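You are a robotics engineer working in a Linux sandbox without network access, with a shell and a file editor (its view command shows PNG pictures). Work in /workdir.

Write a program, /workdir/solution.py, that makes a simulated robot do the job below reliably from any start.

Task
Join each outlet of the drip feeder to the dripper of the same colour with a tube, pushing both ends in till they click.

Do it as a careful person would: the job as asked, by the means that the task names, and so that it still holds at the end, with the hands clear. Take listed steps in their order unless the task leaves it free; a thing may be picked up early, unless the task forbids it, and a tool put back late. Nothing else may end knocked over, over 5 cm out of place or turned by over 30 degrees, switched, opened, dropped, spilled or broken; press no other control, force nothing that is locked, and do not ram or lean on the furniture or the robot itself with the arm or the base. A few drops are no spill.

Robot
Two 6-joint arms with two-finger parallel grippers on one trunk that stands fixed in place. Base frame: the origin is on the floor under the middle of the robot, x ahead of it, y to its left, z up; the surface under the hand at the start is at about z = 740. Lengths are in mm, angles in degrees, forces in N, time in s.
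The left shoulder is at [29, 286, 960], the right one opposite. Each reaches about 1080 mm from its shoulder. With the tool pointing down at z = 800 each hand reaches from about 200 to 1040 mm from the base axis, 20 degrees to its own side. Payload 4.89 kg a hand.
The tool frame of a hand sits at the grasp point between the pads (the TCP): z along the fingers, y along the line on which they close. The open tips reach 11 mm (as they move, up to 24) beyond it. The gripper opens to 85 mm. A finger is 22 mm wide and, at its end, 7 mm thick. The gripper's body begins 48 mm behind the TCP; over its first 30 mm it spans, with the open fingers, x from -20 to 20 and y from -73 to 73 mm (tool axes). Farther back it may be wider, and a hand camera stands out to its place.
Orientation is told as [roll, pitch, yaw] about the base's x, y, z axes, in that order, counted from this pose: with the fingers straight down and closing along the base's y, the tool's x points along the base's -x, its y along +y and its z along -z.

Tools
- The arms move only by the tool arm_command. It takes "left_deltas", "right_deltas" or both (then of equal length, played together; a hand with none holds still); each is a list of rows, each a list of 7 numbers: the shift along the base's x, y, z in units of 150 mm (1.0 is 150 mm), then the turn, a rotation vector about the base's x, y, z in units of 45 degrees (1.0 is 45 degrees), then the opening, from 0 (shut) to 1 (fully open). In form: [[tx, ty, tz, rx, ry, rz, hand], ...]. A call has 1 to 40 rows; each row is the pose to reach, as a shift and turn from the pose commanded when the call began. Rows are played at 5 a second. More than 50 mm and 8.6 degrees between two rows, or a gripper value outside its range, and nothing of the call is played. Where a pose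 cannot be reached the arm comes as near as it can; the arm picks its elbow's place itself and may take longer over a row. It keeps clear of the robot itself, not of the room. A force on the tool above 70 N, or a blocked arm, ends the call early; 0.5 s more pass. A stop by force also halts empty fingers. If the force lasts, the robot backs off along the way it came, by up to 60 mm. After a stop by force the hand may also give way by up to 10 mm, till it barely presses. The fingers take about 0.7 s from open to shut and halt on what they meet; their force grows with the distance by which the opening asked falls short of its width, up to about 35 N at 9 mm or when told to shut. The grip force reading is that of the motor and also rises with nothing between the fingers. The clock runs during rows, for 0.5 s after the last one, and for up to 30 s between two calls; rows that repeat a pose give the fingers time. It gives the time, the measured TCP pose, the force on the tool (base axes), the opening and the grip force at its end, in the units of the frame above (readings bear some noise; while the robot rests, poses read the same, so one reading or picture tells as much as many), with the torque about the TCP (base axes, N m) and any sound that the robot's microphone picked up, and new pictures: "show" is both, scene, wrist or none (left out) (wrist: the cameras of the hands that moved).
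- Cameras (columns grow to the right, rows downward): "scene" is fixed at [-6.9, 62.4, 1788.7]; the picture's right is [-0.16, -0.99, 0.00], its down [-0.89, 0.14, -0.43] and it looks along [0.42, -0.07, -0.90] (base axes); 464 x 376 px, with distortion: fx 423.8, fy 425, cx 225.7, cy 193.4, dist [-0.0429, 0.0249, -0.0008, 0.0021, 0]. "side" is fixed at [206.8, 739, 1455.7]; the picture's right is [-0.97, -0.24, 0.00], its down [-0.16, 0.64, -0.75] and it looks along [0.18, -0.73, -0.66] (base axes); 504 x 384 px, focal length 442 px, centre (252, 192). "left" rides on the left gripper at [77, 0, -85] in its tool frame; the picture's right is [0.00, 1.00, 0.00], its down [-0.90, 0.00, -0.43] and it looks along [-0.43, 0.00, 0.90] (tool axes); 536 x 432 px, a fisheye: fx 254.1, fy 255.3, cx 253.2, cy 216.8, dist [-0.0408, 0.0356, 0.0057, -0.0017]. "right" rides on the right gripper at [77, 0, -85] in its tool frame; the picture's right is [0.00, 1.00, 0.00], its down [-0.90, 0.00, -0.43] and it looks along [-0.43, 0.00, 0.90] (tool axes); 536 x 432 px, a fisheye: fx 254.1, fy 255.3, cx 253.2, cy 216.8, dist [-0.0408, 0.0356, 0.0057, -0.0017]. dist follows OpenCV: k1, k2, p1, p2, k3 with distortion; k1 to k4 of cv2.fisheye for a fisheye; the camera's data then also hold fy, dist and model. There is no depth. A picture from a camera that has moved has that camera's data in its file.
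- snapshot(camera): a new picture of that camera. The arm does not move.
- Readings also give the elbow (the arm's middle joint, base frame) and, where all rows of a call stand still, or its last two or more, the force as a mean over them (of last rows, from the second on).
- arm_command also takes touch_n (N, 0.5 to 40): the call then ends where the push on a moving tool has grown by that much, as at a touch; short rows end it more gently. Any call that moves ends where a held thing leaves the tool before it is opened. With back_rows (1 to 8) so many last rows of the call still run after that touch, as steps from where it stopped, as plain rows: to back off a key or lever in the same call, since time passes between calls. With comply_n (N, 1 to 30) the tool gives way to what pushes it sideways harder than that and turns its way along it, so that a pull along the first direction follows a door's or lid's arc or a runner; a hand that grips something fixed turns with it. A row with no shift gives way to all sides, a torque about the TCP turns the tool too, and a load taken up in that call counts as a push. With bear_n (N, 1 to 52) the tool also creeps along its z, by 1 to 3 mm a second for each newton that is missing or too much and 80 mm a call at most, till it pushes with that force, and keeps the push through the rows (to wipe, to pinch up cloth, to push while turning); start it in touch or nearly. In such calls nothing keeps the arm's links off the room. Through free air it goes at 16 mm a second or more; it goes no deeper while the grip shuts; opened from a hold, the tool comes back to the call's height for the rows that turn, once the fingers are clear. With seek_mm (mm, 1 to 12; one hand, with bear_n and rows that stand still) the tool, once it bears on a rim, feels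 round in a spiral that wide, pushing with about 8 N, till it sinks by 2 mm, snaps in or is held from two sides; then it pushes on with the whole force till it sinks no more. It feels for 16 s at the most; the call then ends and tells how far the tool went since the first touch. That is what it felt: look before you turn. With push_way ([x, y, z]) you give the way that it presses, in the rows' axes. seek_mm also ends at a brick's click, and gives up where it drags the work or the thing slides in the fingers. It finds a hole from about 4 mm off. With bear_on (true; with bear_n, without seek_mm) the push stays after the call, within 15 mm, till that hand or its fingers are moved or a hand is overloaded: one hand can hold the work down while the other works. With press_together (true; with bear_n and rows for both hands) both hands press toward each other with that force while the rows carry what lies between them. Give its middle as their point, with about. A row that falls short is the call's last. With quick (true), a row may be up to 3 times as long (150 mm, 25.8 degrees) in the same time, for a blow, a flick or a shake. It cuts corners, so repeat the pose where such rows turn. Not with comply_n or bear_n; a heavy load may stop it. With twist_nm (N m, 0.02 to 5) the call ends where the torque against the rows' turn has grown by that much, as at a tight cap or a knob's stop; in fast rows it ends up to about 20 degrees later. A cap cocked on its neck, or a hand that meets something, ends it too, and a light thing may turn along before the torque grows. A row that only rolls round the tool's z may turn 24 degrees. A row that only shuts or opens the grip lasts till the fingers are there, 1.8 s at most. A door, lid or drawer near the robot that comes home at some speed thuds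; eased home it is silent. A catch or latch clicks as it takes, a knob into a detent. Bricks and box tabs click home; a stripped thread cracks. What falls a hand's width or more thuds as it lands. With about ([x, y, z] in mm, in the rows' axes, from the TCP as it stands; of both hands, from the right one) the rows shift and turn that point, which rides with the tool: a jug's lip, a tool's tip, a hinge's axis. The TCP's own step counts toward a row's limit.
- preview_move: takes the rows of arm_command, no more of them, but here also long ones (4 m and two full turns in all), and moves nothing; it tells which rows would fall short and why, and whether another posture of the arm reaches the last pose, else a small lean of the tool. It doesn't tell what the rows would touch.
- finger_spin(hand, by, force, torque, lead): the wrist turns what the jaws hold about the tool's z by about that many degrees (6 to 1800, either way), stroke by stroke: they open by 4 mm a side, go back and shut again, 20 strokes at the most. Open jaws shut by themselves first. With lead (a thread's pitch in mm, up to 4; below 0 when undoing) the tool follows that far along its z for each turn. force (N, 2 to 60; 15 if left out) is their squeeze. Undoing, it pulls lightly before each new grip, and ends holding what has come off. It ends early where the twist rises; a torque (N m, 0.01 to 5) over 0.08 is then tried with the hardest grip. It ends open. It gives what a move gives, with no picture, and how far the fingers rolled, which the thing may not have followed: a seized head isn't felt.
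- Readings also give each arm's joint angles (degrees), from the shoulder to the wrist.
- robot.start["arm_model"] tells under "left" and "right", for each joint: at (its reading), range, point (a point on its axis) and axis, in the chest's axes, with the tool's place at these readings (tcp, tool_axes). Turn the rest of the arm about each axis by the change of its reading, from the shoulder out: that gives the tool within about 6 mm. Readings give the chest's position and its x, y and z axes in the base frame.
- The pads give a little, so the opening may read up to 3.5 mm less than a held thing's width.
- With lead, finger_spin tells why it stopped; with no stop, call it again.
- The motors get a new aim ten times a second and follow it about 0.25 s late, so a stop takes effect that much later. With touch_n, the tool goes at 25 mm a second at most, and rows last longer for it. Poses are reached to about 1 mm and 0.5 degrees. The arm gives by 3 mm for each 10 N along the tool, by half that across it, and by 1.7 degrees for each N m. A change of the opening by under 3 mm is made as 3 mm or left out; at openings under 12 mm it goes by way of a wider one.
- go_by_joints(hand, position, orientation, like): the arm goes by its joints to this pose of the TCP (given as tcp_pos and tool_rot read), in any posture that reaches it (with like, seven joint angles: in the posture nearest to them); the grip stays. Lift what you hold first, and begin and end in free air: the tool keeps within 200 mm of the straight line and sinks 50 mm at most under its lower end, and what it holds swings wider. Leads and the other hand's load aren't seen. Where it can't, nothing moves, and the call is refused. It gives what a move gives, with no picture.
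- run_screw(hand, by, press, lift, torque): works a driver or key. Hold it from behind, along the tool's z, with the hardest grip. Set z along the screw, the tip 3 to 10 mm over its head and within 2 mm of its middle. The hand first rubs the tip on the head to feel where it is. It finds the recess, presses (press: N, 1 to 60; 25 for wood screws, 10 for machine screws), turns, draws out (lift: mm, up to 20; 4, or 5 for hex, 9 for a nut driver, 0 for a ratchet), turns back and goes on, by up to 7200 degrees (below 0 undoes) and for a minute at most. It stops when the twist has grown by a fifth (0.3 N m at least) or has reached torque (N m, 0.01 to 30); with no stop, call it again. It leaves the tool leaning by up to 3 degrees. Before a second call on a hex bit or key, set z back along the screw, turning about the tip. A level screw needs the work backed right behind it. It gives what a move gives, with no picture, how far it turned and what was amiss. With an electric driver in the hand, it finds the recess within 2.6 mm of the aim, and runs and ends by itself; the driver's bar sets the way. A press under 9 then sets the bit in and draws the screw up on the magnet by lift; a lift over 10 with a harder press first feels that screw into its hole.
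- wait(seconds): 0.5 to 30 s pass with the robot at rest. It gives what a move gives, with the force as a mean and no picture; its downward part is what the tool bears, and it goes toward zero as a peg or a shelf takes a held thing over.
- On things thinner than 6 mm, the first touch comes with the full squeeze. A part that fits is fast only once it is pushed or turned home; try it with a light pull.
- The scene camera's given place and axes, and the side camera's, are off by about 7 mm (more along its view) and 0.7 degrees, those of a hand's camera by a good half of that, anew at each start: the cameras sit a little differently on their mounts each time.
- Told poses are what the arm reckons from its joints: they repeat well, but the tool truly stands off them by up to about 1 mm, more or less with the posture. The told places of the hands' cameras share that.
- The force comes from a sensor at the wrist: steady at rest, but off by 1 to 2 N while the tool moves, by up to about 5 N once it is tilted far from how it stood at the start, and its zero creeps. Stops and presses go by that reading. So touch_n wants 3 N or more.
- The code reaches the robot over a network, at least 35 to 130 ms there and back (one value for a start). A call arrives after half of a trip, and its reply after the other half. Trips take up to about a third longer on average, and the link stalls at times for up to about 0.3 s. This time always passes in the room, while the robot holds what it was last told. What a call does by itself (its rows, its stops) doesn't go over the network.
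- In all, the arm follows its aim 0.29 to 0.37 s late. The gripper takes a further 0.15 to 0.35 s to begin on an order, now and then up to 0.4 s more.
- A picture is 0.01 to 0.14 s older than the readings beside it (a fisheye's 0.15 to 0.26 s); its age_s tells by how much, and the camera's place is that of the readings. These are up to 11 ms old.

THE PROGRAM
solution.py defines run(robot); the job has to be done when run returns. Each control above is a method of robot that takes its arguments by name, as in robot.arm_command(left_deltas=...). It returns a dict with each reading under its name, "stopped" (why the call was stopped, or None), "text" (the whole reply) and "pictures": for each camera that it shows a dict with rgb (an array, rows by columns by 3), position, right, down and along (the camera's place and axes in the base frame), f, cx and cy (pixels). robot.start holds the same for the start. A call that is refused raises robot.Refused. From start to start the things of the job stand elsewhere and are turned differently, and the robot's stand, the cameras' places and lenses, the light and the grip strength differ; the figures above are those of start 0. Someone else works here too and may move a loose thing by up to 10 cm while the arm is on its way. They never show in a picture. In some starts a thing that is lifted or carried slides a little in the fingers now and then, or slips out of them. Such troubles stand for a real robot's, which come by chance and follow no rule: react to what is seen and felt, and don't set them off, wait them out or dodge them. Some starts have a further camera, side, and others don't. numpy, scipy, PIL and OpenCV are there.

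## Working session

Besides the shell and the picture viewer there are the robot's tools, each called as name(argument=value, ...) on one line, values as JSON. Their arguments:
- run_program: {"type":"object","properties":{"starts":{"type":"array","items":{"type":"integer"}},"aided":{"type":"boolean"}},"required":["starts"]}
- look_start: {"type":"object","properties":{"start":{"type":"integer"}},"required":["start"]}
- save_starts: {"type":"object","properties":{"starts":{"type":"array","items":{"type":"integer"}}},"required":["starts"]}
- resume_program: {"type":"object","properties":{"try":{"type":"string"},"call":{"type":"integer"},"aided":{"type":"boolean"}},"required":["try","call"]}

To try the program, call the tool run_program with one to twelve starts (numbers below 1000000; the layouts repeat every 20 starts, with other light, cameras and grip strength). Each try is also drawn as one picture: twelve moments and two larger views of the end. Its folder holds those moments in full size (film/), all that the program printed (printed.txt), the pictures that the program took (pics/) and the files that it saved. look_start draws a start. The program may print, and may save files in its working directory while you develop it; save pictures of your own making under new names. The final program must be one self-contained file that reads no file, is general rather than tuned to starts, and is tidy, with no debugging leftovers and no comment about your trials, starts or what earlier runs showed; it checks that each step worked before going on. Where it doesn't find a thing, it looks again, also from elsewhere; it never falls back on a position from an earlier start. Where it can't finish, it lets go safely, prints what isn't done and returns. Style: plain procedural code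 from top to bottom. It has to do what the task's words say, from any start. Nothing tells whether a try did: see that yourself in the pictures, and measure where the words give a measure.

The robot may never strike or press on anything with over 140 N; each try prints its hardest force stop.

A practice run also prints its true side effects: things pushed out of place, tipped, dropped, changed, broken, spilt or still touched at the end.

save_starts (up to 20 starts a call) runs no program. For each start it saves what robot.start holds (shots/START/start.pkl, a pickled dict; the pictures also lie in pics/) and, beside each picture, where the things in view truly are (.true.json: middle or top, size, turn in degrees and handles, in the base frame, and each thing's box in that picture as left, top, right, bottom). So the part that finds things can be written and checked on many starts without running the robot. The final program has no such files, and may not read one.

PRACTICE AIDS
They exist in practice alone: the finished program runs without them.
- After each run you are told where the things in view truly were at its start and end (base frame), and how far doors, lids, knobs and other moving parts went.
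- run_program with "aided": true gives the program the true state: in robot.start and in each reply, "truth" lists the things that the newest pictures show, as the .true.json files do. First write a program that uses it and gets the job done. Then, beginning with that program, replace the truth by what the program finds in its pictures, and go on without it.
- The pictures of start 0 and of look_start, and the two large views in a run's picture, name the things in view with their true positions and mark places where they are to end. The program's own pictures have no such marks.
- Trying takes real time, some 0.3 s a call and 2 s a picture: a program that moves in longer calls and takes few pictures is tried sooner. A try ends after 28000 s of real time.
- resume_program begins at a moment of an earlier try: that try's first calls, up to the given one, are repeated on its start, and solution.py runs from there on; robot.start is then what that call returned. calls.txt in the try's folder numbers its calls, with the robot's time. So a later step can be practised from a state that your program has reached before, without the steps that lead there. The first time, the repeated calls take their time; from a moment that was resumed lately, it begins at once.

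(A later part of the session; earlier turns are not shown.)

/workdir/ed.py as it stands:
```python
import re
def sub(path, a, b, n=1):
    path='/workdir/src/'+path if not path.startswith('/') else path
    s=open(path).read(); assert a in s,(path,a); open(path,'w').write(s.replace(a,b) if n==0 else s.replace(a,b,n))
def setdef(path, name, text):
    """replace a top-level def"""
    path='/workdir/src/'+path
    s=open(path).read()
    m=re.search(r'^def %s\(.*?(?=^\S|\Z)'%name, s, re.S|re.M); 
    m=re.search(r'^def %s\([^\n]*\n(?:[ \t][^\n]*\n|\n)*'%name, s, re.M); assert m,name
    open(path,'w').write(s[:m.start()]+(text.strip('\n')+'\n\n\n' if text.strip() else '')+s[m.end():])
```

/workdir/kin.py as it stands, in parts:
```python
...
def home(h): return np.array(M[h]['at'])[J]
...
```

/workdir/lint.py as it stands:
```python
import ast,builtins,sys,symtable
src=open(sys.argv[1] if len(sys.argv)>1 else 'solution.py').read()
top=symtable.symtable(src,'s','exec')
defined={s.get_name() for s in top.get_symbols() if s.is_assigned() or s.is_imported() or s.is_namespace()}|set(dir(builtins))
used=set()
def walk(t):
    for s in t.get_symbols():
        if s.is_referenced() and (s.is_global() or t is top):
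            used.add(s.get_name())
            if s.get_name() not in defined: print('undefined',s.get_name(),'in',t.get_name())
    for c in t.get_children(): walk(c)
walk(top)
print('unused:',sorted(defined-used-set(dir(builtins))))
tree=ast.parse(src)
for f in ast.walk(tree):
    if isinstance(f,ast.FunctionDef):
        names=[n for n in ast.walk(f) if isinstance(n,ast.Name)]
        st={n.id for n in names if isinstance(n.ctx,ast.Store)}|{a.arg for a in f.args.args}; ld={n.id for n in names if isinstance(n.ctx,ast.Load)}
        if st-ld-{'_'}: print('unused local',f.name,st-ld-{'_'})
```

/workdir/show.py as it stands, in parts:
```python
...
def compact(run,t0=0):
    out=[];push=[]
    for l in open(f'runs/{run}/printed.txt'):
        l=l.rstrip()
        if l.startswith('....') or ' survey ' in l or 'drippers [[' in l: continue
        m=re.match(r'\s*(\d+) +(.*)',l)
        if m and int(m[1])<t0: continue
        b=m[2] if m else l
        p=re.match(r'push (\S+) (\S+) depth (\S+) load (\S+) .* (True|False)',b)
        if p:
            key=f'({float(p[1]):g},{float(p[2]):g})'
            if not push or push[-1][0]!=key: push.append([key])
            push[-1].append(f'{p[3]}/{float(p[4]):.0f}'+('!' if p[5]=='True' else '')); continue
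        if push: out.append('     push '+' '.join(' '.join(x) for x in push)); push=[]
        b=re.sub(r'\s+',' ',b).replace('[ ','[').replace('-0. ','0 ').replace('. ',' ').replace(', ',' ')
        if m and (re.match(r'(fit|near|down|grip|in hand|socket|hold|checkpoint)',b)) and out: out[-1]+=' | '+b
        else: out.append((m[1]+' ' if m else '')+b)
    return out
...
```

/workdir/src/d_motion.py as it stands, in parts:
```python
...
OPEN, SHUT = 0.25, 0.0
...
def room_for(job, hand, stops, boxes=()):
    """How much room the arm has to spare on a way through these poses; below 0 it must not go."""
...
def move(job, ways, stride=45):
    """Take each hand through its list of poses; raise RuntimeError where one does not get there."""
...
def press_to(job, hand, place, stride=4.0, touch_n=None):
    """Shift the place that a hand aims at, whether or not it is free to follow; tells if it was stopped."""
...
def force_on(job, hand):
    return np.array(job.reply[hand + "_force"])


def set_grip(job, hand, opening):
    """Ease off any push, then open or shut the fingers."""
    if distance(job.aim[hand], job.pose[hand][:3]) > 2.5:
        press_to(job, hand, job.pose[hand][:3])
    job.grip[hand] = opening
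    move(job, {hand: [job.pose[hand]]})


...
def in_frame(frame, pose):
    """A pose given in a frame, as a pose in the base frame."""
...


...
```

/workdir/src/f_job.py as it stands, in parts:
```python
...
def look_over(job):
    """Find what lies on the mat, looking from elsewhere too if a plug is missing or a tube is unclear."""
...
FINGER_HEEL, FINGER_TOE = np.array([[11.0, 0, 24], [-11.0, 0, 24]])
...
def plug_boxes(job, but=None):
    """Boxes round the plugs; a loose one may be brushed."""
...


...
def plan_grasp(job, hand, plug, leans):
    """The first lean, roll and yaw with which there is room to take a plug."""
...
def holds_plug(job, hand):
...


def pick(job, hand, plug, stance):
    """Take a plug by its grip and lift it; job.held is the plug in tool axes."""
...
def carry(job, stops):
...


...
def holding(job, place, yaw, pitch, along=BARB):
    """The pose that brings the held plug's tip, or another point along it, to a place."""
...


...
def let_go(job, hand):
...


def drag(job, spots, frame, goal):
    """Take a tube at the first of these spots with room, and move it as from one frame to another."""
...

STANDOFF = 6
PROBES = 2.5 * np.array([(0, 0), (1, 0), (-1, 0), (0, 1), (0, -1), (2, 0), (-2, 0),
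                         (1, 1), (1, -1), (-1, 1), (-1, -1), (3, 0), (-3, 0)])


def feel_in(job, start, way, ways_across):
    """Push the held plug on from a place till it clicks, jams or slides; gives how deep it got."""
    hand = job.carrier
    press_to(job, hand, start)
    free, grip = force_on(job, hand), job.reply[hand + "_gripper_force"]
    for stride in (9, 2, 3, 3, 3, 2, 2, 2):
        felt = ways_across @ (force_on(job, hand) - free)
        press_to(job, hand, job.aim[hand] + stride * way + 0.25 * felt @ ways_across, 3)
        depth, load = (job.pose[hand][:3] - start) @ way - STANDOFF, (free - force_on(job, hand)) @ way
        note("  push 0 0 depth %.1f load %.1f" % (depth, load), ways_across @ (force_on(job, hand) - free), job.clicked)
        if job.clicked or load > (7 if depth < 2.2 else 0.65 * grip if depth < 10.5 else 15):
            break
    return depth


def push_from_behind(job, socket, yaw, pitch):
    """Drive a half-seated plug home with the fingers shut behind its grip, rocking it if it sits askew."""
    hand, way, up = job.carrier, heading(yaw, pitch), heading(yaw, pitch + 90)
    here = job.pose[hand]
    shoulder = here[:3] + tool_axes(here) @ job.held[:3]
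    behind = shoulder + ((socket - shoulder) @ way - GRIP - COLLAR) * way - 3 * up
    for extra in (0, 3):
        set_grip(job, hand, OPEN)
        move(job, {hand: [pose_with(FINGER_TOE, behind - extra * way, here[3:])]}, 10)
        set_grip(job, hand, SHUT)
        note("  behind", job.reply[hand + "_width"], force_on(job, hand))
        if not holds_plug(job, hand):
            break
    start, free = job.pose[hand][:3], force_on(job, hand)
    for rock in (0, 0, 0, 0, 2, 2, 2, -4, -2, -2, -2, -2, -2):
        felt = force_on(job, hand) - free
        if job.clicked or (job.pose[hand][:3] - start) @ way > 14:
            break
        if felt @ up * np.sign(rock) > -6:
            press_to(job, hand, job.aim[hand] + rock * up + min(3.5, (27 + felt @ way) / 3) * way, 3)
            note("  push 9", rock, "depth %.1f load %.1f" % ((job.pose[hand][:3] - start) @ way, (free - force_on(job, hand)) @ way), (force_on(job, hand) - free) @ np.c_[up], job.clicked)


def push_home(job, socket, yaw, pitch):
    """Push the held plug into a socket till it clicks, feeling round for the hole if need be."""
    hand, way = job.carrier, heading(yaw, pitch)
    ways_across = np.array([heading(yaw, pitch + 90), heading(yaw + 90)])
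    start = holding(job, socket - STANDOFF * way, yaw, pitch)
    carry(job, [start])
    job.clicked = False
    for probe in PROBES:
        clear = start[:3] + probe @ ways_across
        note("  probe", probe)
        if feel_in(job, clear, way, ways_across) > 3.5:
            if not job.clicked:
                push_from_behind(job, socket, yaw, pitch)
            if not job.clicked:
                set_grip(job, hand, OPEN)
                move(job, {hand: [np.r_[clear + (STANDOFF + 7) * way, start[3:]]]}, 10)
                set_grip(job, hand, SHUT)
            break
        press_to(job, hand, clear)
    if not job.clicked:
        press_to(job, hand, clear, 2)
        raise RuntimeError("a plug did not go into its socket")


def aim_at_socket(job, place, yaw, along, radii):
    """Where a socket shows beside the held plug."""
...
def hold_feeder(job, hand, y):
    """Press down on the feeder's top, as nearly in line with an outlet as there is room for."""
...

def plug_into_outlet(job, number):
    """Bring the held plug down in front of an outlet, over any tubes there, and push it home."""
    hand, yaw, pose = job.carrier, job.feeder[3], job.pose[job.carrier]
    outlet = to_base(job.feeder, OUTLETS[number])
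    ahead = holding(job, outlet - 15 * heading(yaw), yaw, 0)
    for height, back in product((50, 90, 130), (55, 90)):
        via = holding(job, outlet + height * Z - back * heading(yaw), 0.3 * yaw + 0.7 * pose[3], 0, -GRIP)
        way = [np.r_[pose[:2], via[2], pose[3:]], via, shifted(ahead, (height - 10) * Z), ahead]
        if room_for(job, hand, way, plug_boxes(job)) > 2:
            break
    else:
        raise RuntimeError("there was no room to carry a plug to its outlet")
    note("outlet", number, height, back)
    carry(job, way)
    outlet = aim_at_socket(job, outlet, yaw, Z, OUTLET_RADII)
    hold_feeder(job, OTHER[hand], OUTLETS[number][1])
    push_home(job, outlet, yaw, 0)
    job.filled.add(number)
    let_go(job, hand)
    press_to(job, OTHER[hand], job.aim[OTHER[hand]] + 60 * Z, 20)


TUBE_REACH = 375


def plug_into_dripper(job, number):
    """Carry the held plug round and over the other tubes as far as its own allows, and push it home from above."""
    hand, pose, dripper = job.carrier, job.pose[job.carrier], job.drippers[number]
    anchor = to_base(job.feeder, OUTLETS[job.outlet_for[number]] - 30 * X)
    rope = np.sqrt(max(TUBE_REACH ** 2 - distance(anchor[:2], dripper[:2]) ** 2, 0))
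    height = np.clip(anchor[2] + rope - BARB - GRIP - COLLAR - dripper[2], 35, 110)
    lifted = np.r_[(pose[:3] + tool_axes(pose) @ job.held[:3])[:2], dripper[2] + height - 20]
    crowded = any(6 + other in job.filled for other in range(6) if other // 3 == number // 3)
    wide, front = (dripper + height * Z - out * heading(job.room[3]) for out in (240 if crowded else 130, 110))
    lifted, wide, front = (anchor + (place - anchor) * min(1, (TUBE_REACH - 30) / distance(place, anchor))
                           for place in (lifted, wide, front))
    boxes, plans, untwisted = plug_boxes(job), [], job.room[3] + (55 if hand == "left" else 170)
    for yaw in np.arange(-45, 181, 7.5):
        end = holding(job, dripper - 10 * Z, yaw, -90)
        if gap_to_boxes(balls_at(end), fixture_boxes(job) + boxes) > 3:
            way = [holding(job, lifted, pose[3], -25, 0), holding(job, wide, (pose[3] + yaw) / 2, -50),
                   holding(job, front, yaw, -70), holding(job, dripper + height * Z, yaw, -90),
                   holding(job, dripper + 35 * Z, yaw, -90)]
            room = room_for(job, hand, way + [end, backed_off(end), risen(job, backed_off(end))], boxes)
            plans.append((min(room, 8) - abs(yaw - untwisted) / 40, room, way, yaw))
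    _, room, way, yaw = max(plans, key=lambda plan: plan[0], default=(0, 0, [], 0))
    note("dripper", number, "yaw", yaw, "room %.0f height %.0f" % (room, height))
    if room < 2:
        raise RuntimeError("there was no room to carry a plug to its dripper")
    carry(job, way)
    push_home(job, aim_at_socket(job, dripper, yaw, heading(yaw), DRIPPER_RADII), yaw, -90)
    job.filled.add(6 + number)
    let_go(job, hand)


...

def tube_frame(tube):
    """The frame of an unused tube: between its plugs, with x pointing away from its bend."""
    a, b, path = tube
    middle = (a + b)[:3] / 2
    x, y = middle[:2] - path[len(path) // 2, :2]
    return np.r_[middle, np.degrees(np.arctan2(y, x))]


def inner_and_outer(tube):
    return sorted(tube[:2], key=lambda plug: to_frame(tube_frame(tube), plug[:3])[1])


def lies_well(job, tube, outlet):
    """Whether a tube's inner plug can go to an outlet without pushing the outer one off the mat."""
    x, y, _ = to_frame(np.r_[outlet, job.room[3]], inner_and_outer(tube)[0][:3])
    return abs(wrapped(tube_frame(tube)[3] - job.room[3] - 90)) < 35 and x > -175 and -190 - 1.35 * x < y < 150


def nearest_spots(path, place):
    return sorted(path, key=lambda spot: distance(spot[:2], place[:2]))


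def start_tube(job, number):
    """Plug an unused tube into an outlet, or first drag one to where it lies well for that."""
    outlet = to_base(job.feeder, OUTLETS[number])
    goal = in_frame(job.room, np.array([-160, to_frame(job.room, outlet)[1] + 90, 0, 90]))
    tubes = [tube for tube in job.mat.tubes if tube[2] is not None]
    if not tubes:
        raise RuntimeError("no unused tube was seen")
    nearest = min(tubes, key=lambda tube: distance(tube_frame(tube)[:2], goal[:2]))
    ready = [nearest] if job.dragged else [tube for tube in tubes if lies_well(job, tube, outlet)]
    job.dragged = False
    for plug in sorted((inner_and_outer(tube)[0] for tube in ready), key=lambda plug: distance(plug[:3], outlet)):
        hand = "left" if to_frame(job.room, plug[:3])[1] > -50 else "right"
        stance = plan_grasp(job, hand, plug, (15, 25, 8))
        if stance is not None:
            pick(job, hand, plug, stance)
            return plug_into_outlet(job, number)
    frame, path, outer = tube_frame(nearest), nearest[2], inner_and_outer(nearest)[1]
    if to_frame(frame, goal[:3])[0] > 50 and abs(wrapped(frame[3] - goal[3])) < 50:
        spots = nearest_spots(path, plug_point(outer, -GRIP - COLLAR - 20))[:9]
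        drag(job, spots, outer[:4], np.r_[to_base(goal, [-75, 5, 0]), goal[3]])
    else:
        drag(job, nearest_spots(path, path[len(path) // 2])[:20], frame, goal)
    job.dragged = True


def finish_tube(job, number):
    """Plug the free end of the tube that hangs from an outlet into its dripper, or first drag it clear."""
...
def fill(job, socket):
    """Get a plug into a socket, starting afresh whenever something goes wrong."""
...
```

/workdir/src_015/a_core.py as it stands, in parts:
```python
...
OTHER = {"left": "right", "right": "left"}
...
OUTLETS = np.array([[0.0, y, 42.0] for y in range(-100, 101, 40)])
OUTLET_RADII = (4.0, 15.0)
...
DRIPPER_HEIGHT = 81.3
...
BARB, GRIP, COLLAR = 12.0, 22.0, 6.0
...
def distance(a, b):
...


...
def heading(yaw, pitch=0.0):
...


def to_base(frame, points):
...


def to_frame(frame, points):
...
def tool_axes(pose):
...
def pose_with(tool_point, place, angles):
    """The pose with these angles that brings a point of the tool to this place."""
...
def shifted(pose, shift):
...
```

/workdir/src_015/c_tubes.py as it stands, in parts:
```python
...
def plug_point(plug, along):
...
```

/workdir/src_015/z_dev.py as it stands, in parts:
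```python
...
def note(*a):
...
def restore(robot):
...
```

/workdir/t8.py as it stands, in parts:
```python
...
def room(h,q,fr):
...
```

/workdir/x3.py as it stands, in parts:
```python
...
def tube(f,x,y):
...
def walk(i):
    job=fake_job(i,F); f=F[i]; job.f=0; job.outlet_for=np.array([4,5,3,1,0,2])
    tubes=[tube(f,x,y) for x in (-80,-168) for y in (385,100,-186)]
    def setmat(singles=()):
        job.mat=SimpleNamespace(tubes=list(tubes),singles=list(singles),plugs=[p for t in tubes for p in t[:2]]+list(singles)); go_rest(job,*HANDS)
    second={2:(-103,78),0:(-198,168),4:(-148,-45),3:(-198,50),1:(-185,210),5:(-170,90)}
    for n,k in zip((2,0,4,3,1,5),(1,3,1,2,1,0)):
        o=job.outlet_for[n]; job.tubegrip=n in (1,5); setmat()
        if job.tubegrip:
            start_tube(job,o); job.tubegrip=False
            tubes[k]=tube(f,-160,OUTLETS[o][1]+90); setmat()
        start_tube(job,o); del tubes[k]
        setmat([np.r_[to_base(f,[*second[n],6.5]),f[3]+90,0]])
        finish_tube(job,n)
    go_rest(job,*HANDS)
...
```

resume_program(try="019_start0", call=66, aided=true)

```text
start 0: the program ran to its end; ended at 116 s after 22 calls; force stops 0; side effects: dr pump is still touched; picture: runs/022_start0/film.png
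truly, at the start (base frame, mm): drip tube middle [371.0, 228.0, 752.0]; tube end middle [346.0, 352.0, 755.0], turned 42.0 degrees; tube end middle [390.0, 353.0, 755.0], turned 33.0 degrees; drip tube middle [377.0, -57.0, 752.0]; tube end middle [352.0, 67.0, 755.0], turned 42.0 degrees; tube end middle [396.0, 68.0, 755.0], turned 33.0 degrees; drip tube middle [384.0, -342.0, 752.0]; tube end middle [359.0, -218.0, 755.0], turned 42.0 degrees; tube end middle [403.0, -217.0, 755.0], turned 33.0 degrees; drip tube middle [459.0, 230.0, 752.0]; tube end middle [434.0, 354.0, 755.0], turned 42.0 degrees; tube end middle [478.0, 355.0, 755.0], turned 33.0 degrees; drip tube middle [465.0, -55.0, 752.0]; tube end middle [440.0, 69.0, 755.0], turned 42.0 degrees; tube end middle [484.0, 70.0, 755.0], turned 33.0 degrees; drip tube middle [472.0, -340.0, 752.0]
truly, at the end (base frame, mm): drip tube middle [371.0, 228.0, 752.0]; tube end middle [346.0, 352.0, 756.0], turned 28.0 degrees; tube end middle [390.0, 353.0, 756.0], turned 20.0 degrees; drip tube middle [372.0, -57.0, 752.0]; tube end middle [353.0, 68.0, 756.0], turned 55.0 degrees; tube end middle [397.0, 67.0, 756.0], turned 62.0 degrees; drip tube middle [384.0, -342.0, 752.0]; tube end middle [359.0, -218.0, 756.0], turned 27.0 degrees; tube end middle [403.0, -217.0, 756.0], turned 20.0 degrees; drip tube middle [459.0, 230.0, 752.0]; tube end middle [434.0, 354.0, 756.0], turned 28.0 degrees; tube end middle [478.0, 355.0, 756.0], turned 20.0 degrees; drip tube middle [445.0, -90.0, 752.0]; tube end middle [440.0, 43.0, 756.0], turned 143.0 degrees; tube end middle [532.0, 10.0, 755.0], turned -24.0 degrees; drip tube middle [472.0, -340.0, 752.0]
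   90 restored /workdir/runs/019_start0/state_066.pkl
   92   probe [0. 0.]
   94   push 0 0 depth 1.9 load 3.7 [-0.3  1.8] False
   95   push 0 0 depth 2.3 load 9.2 [0.5 1. ] False
   96   push 0 0 depth 2.6 load 13.9 [ 0.4 -0. ] False
   97   push 0 0 depth 3.8 load 19.8 [-0.9  1. ] False
   98   push 0 0 depth 5.1 load 27.1 [-0.6  0. ] False
  104   behind 0.0 [ 1.8  0.  -0.6]
  105   push 9 0 depth 3.5 load 0.7 [-0.4] False
  106   push 9 0 depth 7.1 load 0.7 [0.2] False
  108   push 9 0 depth 10.6 load 1.0 [0.2] False
  109   push 9 0 depth 13.9 load 1.5 [-0.2] False
  110   push 9 2 depth 17.3 load 0.8 [-0.1] False
a plug did not go into its socket
  116 end [-12.3  10.1 -36.6] 90 [749.0, 762.0]
```

```bash
cd /workdir && cat > p1.py <<'EOF'
from ed import *
setdef('f_job.py','feel_in','''
def feel_in(job, start, way, ways_across):
    """Push the held plug on from a pose till it clicks, misses, jams or slides; gives how deep it got."""
    hand = job.carrier
    carry(job, [start])
    free, grip = force_on(job, hand), job.reply[hand + "_gripper_force"]
    for stride in (9, 2, 3, 3, 3, 2, 2, 2):
        felt = ways_across @ (force_on(job, hand) - free)
        press_to(job, hand, job.aim[hand] + stride * way + 0.25 * felt @ ways_across, 3)
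        depth, load = (job.pose[hand] - start)[:3] @ way - STANDOFF, (free - force_on(job, hand)) @ way
        note("  push 0 0 depth %.1f load %.1f" % (depth, load), ways_across @ (force_on(job, hand) - free), job.clicked)
        if job.clicked or load > (7 if depth < ON_RIM else 13 if depth < ASKEW else 0.65 * grip if depth < 10.5 else 15):
            break
    return depth
''')
sub('f_job.py','STANDOFF = 6\n','STANDOFF = 6\nON_RIM, ASKEW = 2.0, 4.5  # a barb stops before these depths when it misses the hole or enters it askew\n')
setdef('f_job.py','push_from_behind','''
def push_from_behind(job, socket, yaw, pitch):
    """Drive a half-seated plug home with the fingers shut behind its grip, rocking it if it sits askew."""
    hand, way, up = job.carrier, heading(yaw, pitch), heading(yaw, pitch + 90)
    here = job.pose[hand]
    tip = here[:3] + tool_axes(here) @ plug_point(job.held, BARB)
    behind = tip + ((socket - tip) @ way - GRIP - COLLAR) * way - 3 * up
    for extra in (0, 3):
        regrip(job, pose_with(FINGER_TOE, behind - extra * way, here[3:]))
        note("  behind", job.reply[hand + "_width"], force_on(job, hand))
        if not holds_plug(job, hand):
            break
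    start, free = job.pose[hand][:3], force_on(job, hand)
    for rock in (0, 0, 0, 0, 2, 2, 2, -4, -2, -2, -2, -2, -2):
        felt = force_on(job, hand) - free
        if job.clicked or (job.pose[hand][:3] - start) @ way > 10:
            break
        if felt @ up * np.sign(rock) > -6:
            press_to(job, hand, job.aim[hand] + rock * up + min(3.5, (27 + felt @ way) / 3) * way, 3)
            note("  push 9", rock, "depth %.1f load %.1f" % ((job.pose[hand][:3] - start) @ way, (free - force_on(job, hand)) @ way), (force_on(job, hand) - free) @ np.c_[up], job.clicked)
''')
sub('f_job.py','def push_from_behind','''def regrip(job, pose):
    set_grip(job, job.carrier, OPEN)
    move(job, {job.carrier: [pose]}, 10)
    set_grip(job, job.carrier, SHUT)


def push_from_behind''')
setdef('f_job.py','push_home','''
def push_home(job, socket, yaw, pitch):
    """Push the held plug into a socket till it clicks, feeling round for the hole and the angle if need be."""
    way, ways_across = heading(yaw, pitch), np.array([heading(yaw, pitch + 90), heading(yaw + 90)])
    job.clicked, depth = False, 0
    for probe, lean in product(PROBES, (0, -8, 8)):
        if lean and depth < ON_RIM:
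            continue
        note("  probe", probe, lean)
        start = holding(job, socket - STANDOFF * way + probe @ ways_across, yaw, pitch + lean)
        depth = feel_in(job, start, way, ways_across)
        if depth > ASKEW and not job.clicked:
            push_from_behind(job, socket, yaw, pitch)
        if job.clicked:
            return
        if depth > ASKEW:
            regrip(job, shifted(start, (STANDOFF + 7) * way))
        press_to(job, job.carrier, start[:3], 3)
        if depth > ASKEW:
            break
    raise RuntimeError("a plug did not go into its socket")
''')
setdef('f_job.py','plug_into_outlet','''
def plug_into_outlet(job, number):
    """Bring the held plug down in front of an outlet, over any tubes there, and push it home.

    From far to the left it goes high and wide, so that the tube hangs and does not shove its other end.
    """
    hand, yaw, pose = job.carrier, job.feeder[3], job.pose[job.carrier]
    outlet = to_base(job.feeder, OUTLETS[number])
    frame = np.r_[outlet, yaw]
    x, y, _ = to_frame(frame, pose[:3])
    ahead = holding(job, outlet - 15 * heading(yaw), yaw, 0)
    for height, back in product((50, 90, 130), (55, 90)):
        way = [np.r_[pose[:2], outlet[2] + height + 18, pose[3:]]]
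        if y > 170:
            way += [holding(job, to_base(frame, [min(x, -130), y - 20, 140]), (yaw + 2 * pose[3]) / 3, 0),
                    holding(job, to_base(frame, [-170, 50, 120]), (4 * yaw + pose[3]) / 5, 0)]
        way += [holding(job, to_base(frame, [-back, 0, height]), 0.3 * yaw + 0.7 * way[-1][3], 0, -GRIP),
                shifted(ahead, (height - 10) * Z), ahead]
        if room_for(job, hand, way, plug_boxes(job)) > 2:
            break
    else:
        raise RuntimeError("there was no room to carry a plug to its outlet")
    note("outlet", number, height, back)
    carry(job, way)
    outlet = aim_at_socket(job, outlet, yaw, Z, OUTLET_RADII)
    hold_feeder(job, OTHER[hand], OUTLETS[number][1])
    push_home(job, outlet, yaw, 0)
    job.filled.add(number)
    let_go(job, hand)
    press_to(job, OTHER[hand], job.aim[OTHER[hand]] + 60 * Z, 20)
''')
setdef('f_job.py','lies_well','')
setdef('f_job.py','start_tube','''
def start_tube(job, number):
    """Plug the nearest unused tube into an outlet.

    A folded tube springs open as it slides. One that has far to go along the mat's edge is first
    dragged by its outer leg, so that it opens away from the edge.
    """
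    frame = np.r_[to_base(job.feeder, OUTLETS[number]), job.room[3]]
    tubes = [tube for tube in job.mat.tubes if tube[2] is not None]
    if not tubes:
        raise RuntimeError("no unused tube was seen")
    a, b, path = min(tubes, key=lambda tube: min(distance(plug[:3], frame[:3]) for plug in tube[:2]))
    outer, inner = sorted((a, b), key=lambda plug: to_frame(frame, plug[:3])[0])
    x, y, _ = to_frame(frame, inner[:3])
    if job.dragged or y > -190 - 1.35 * x:
        job.dragged = False
        for plug in (inner, outer):
            hand = "left" if to_frame(job.room, plug[:3])[1] > -50 else "right"
            stance = plan_grasp(job, hand, plug, (15, 25, 8))
            if stance is not None:
                pick(job, hand, plug, stance)
                return plug_into_outlet(job, number)
    behind = plug_point(outer, -GRIP - COLLAR - 20)[:2]
    drag(job, sorted(path, key=lambda spot: distance(spot[:2], behind))[:20], outer[:4], in_frame(frame, np.array([-165, 15, 0, 90])))
    job.dragged = True
''')
for f in ('tube_frame','inner_and_outer','nearest_spots'): setdef('f_job.py',f,'')
sub('f_job.py','''    lifted = np.r_[(pose[:3] + tool_axes(pose) @ job.held[:3])[:2], dripper[2] + height - 20]
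    crowded = any(6 + other in job.filled for other in range(6) if other // 3 == number // 3)
''','''    crowded = any(6 + other in job.filled for other in range(6) if other // 3 == number // 3)
    x, y, _ = to_frame(job.room, pose[:3] + tool_axes(pose) @ job.held[:3])
    lifted = to_base(job.room, [min(x, -190) if crowded else x, y, DRIPPER_HEIGHT + height - 20])
''')
EOF
python3 p1.py; cat > main.py <<'EOF'
TRIES, MAX_TROUBLES = 4, 0
def run(robot):
    job = restore(robot)
    try:
        for number in (1, 5):
            fill(job, job.outlet_for[number])
            fill(job, 6 + number)
        look_over(job)
    except Exception:
        print(traceback.format_exc()[-300:])
    print("." * 2000)
    note("filled", sorted(map(int, job.filled)))
EOF
./build.sh; python3 lint.py
python3 - <<'EOF'
s=open('/workdir/x3.py').read()
s=s.replace("1:(-185,210),5:(-170,90)","1:(-110,380),5:(-160,320)").replace("3:(-198,50)","3:(-166,60)").replace("(1,3,1,2,1,0)","(1,3,1,2,0,0)").replace("n in (1,5)","n==3")
s=s.replace("tubes[k]=tube(f,-160,OUTLETS[o][1]+90)","tubes[k]=tube(f,-130,-55)")
open('/workdir/x3.py','w').write(s)
s=open('/workdir/show.py').read()
s=s.replace("socket|hold|checkpoint","socket|hold|checkpoint|behind|probe")
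open('/workdir/show.py','w').write(s)
EOF
export OMP_NUM_THREADS=1 OPENBLAS_NUM_THREADS=1; (python3 x3.py 0 2 3 > /tmp/a.txt &  python3 x3.py 13 16 6 > /tmp/b.txt; wait); cat /tmp/a.txt /tmp/b.txt
```

```text
1294 solution.py
unused: ['at_height', 'new_job', 'run', 'survey', 'time', 'truth_held']
unused local truth_near {'job'}
0 ok 34s d2 52.5/12/50 | d0 52.5/12/110 | d4 165.0/20/110 | drag right [-190, -236, 24] [-165, -95, 24] -89 spin 0 | d3 172.5/20/110 | d1 30.0/14/110 | d5 157.5/20/50
2 ok 30s d2 52.5/12/50 | d0 52.5/12/110 | d4 150.0/20/110 | drag right [-190, -236, 24] [-165, -95, 24] 88 spin 0 | d3 157.5/17/110 | d1 30.0/11/110 | d5 142.5/8/50
3 FAIL there was no room to take a tube 19s d2 52.5/12/50 | d0 52.5/12/110 | d4 157.5/20/110
13 ok 34s d2 60.0/12/50 | d0 60.0/12/110 | d4 157.5/20/110 | drag right [-190, -236, 24] [-165, -95, 24] -87 spin 0 | d3 165.0/20/110 | d1 37.5/9/110 | d5 150.0/10/50
16 FAIL there was no room to take a tube 20s d2 52.5/12/50 | d0 52.5/12/110 | d4 157.5/20/110
6 ok 31s d2 52.5/11/50 | d0 52.5/11/110 | d4 165.0/20/110 | drag right [-190, -236, 24] [-165, -95, 24] 84 spin 0 | d3 165.0/20/110 | d1 30.0/8/110 | d5 165.0/20/50
```

```bash
cd /workdir && ls && wc -l src/*.py main.py && cat main.py && cat src/a_core.py
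```

```text
base.py
bias.py
build.sh
cam.py
crop.py
dev.py
ed.py
kin.py
lint.py
main.py
mm.py
mont.py
p1.py
pics
runs
shots
show.py
solution.py
src
src_015
src_old
start0
t1.py
t2.py
t3.py
t4.py
t5.py
t6.py
t7.py
t8.py
tr.py
u1.py
u10.py
u2.py
u3.py
u4.py
u5.py
u6.py
u7.py
u8.py
u9.py
v
w1.py
w2.py
w3.py
w4.py
w5.py
x1.py
x2.py
x3.py
  140 src/a_core.py
  161 src/b_fixtures.py
  140 src/c_tubes.py
  204 src/d_motion.py
   97 src/e_survey.py
  477 src/f_job.py
   63 src/z_dev.py
   12 main.py
 1294 total
TRIES, MAX_TROUBLES = 4, 0
def run(robot):
    job = restore(robot)
    try:
        for number in (1, 5):
            fill(job, job.outlet_for[number])
            fill(job, 6 + number)
        look_over(job)
    except Exception:
        print(traceback.format_exc()[-300:])
    print("." * 2000)
    note("filled", sorted(map(int, job.filled)))
"""Join each outlet of the drip feeder to the dripper of the same colour with a tube.

Lengths are in mm and angles in degrees. A pose is (x, y, z, yaw, tilt, roll): the fingers
point `tilt` ahead of straight down, toward `yaw`. A frame is (x, y, z, yaw). The feeder's frame
has its origin at the foot of the front face, x into the feeder and y to the left.
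"""
from itertools import islice, product
from types import SimpleNamespace

import cv2
import numpy as np
from numpy.lib.stride_tricks import sliding_window_view
from scipy.optimize import least_squares, linear_sum_assignment
from scipy.spatial.transform import Rotation

X, Y, Z = np.eye(3)
HANDS = ("left", "right")
SIDE = {"left": 1, "right": -1}
OTHER = {"left": "right", "right": "left"}

TABLE = 745.0
FEEDER_SIZE = np.array([100.0, 250.0, 120.0])
OUTLETS = np.array([[0.0, y, 42.0] for y in range(-100, 101, 40)])
OUTLET_RADII = (4.0, 15.0)
DRIPPER_RADII = (4.0, 11.0)
DRIPPER_HEIGHT = 81.3
# A plug is measured from its shoulder: the barb lies ahead of it, the grip and collar behind.
BARB, GRIP, COLLAR = 12.0, 22.0, 6.0
GRIP_RADIUS, COLLAR_RADIUS = 6.5, 3.75


# ---------------------------------------------------------------- geometry

def turn(axis, degrees):
    return cv2.Rodrigues(np.radians(degrees) * np.asarray(axis, float))[0]


def rotation_vector(matrix):
    return Rotation.from_matrix(matrix).as_rotvec()


def unit(v):
    return v / (np.linalg.norm(v, axis=-1, keepdims=True) + 1e-12)


def distance(a, b):
    return np.linalg.norm(np.asarray(a) - np.asarray(b), axis=-1)


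def wrapped(degrees):
    return (degrees + 180) % 360 - 180


def heading(yaw, pitch=0.0):
    return turn(Z, yaw) @ turn(Y, -pitch) @ X


def to_base(frame, points):
    return np.asarray(points, float) @ turn(Z, frame[3]).T + frame[:3]


def to_frame(frame, points):
    return (np.asarray(points, float) - frame[:3]) @ turn(Z, frame[3])


def tool_axes(pose):
    return turn(Z, pose[3]) @ turn(X, pose[5]) @ turn(Y, 180 - pose[4])


def pose_with(tool_point, place, angles):
    """The pose with these angles that brings a point of the tool to this place."""
    pose = np.r_[place, angles].astype(float)
    pose[:3] -= tool_axes(pose) @ tool_point
    return pose


def shifted(pose, shift):
    return pose + np.r_[shift, 0, 0, 0]


def grid(*ranges):
    return np.stack(np.meshgrid(*ranges, indexing="ij"), -1)


# ---------------------------------------------------------------- cameras

def make_view(picture, hand, offset, gains):
    """A hand camera's picture, white-balanced and with its mounting offset taken out."""
    axes = np.array([picture["right"], picture["down"], picture["along"]], float)
    view = SimpleNamespace(hand=hand, lens=picture, told=(np.array(picture["position"], float), axes))
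    view.rgb = (picture["rgb"] * gains).astype(np.float32)
    return mounted(view, offset)


def mounted(view, offset):
    place, axes = view.told
    view.place = place + offset[:3] @ axes
    view.axes = turn(offset[3:], 1.0).T @ axes
    return view


def lens_curve(lens, angle):
    return angle * np.polyval([*lens["dist"][3::-1], 1.0], angle * angle)


def project(view, points):
    lens = view.lens
    q = (np.asarray(points, float) - view.place) @ view.axes.T
    off_axis = np.hypot(q[..., 0], q[..., 1]) + 1e-9
    scale = lens_curve(lens, np.arctan2(off_axis, q[..., 2])) / off_axis
    return q[..., :2] * scale[..., None] * [lens["f"], lens["fy"]] + [lens["cx"], lens["cy"]]


def rays(view, pixels):
    lens = view.lens
    xy = (np.asarray(pixels, float) - [lens["cx"], lens["cy"]]) / [lens["f"], lens["fy"]]
    table = np.linspace(0, 1.5, 300)
    angle = np.interp(np.linalg.norm(xy, axis=-1), lens_curve(lens, table), table)[..., None]
    return np.concatenate([unit(xy) * np.sin(angle), np.cos(angle)], -1) @ view.axes


def at_height(view, pixels, z):
    way = rays(view, pixels)
    return view.place + way * (z - view.place[2]) / np.minimum(way[..., 2:], -1e-3)


def in_sight(view, points):
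    """Which points show in the part of the picture that the hand's own fingers leave free."""
    q = unit((np.asarray(points, float) - view.place) @ view.axes.T)
    pixels = project(view, points)
    inside = np.all((pixels > 2) & (pixels < np.array(view.rgb.shape[1::-1]) - 3), -1)
    return inside & (q[..., 2] > 0.55) & (q[..., 1] < 0.06 + 0.8 * q[..., 0] ** 2)


def sample(view, image, points):
    """What an image of this view holds at a grid of points in space."""
    pixels = project(view, points).astype(np.float32)
    return cv2.remap(image, pixels, None, cv2.INTER_LINEAR)
```

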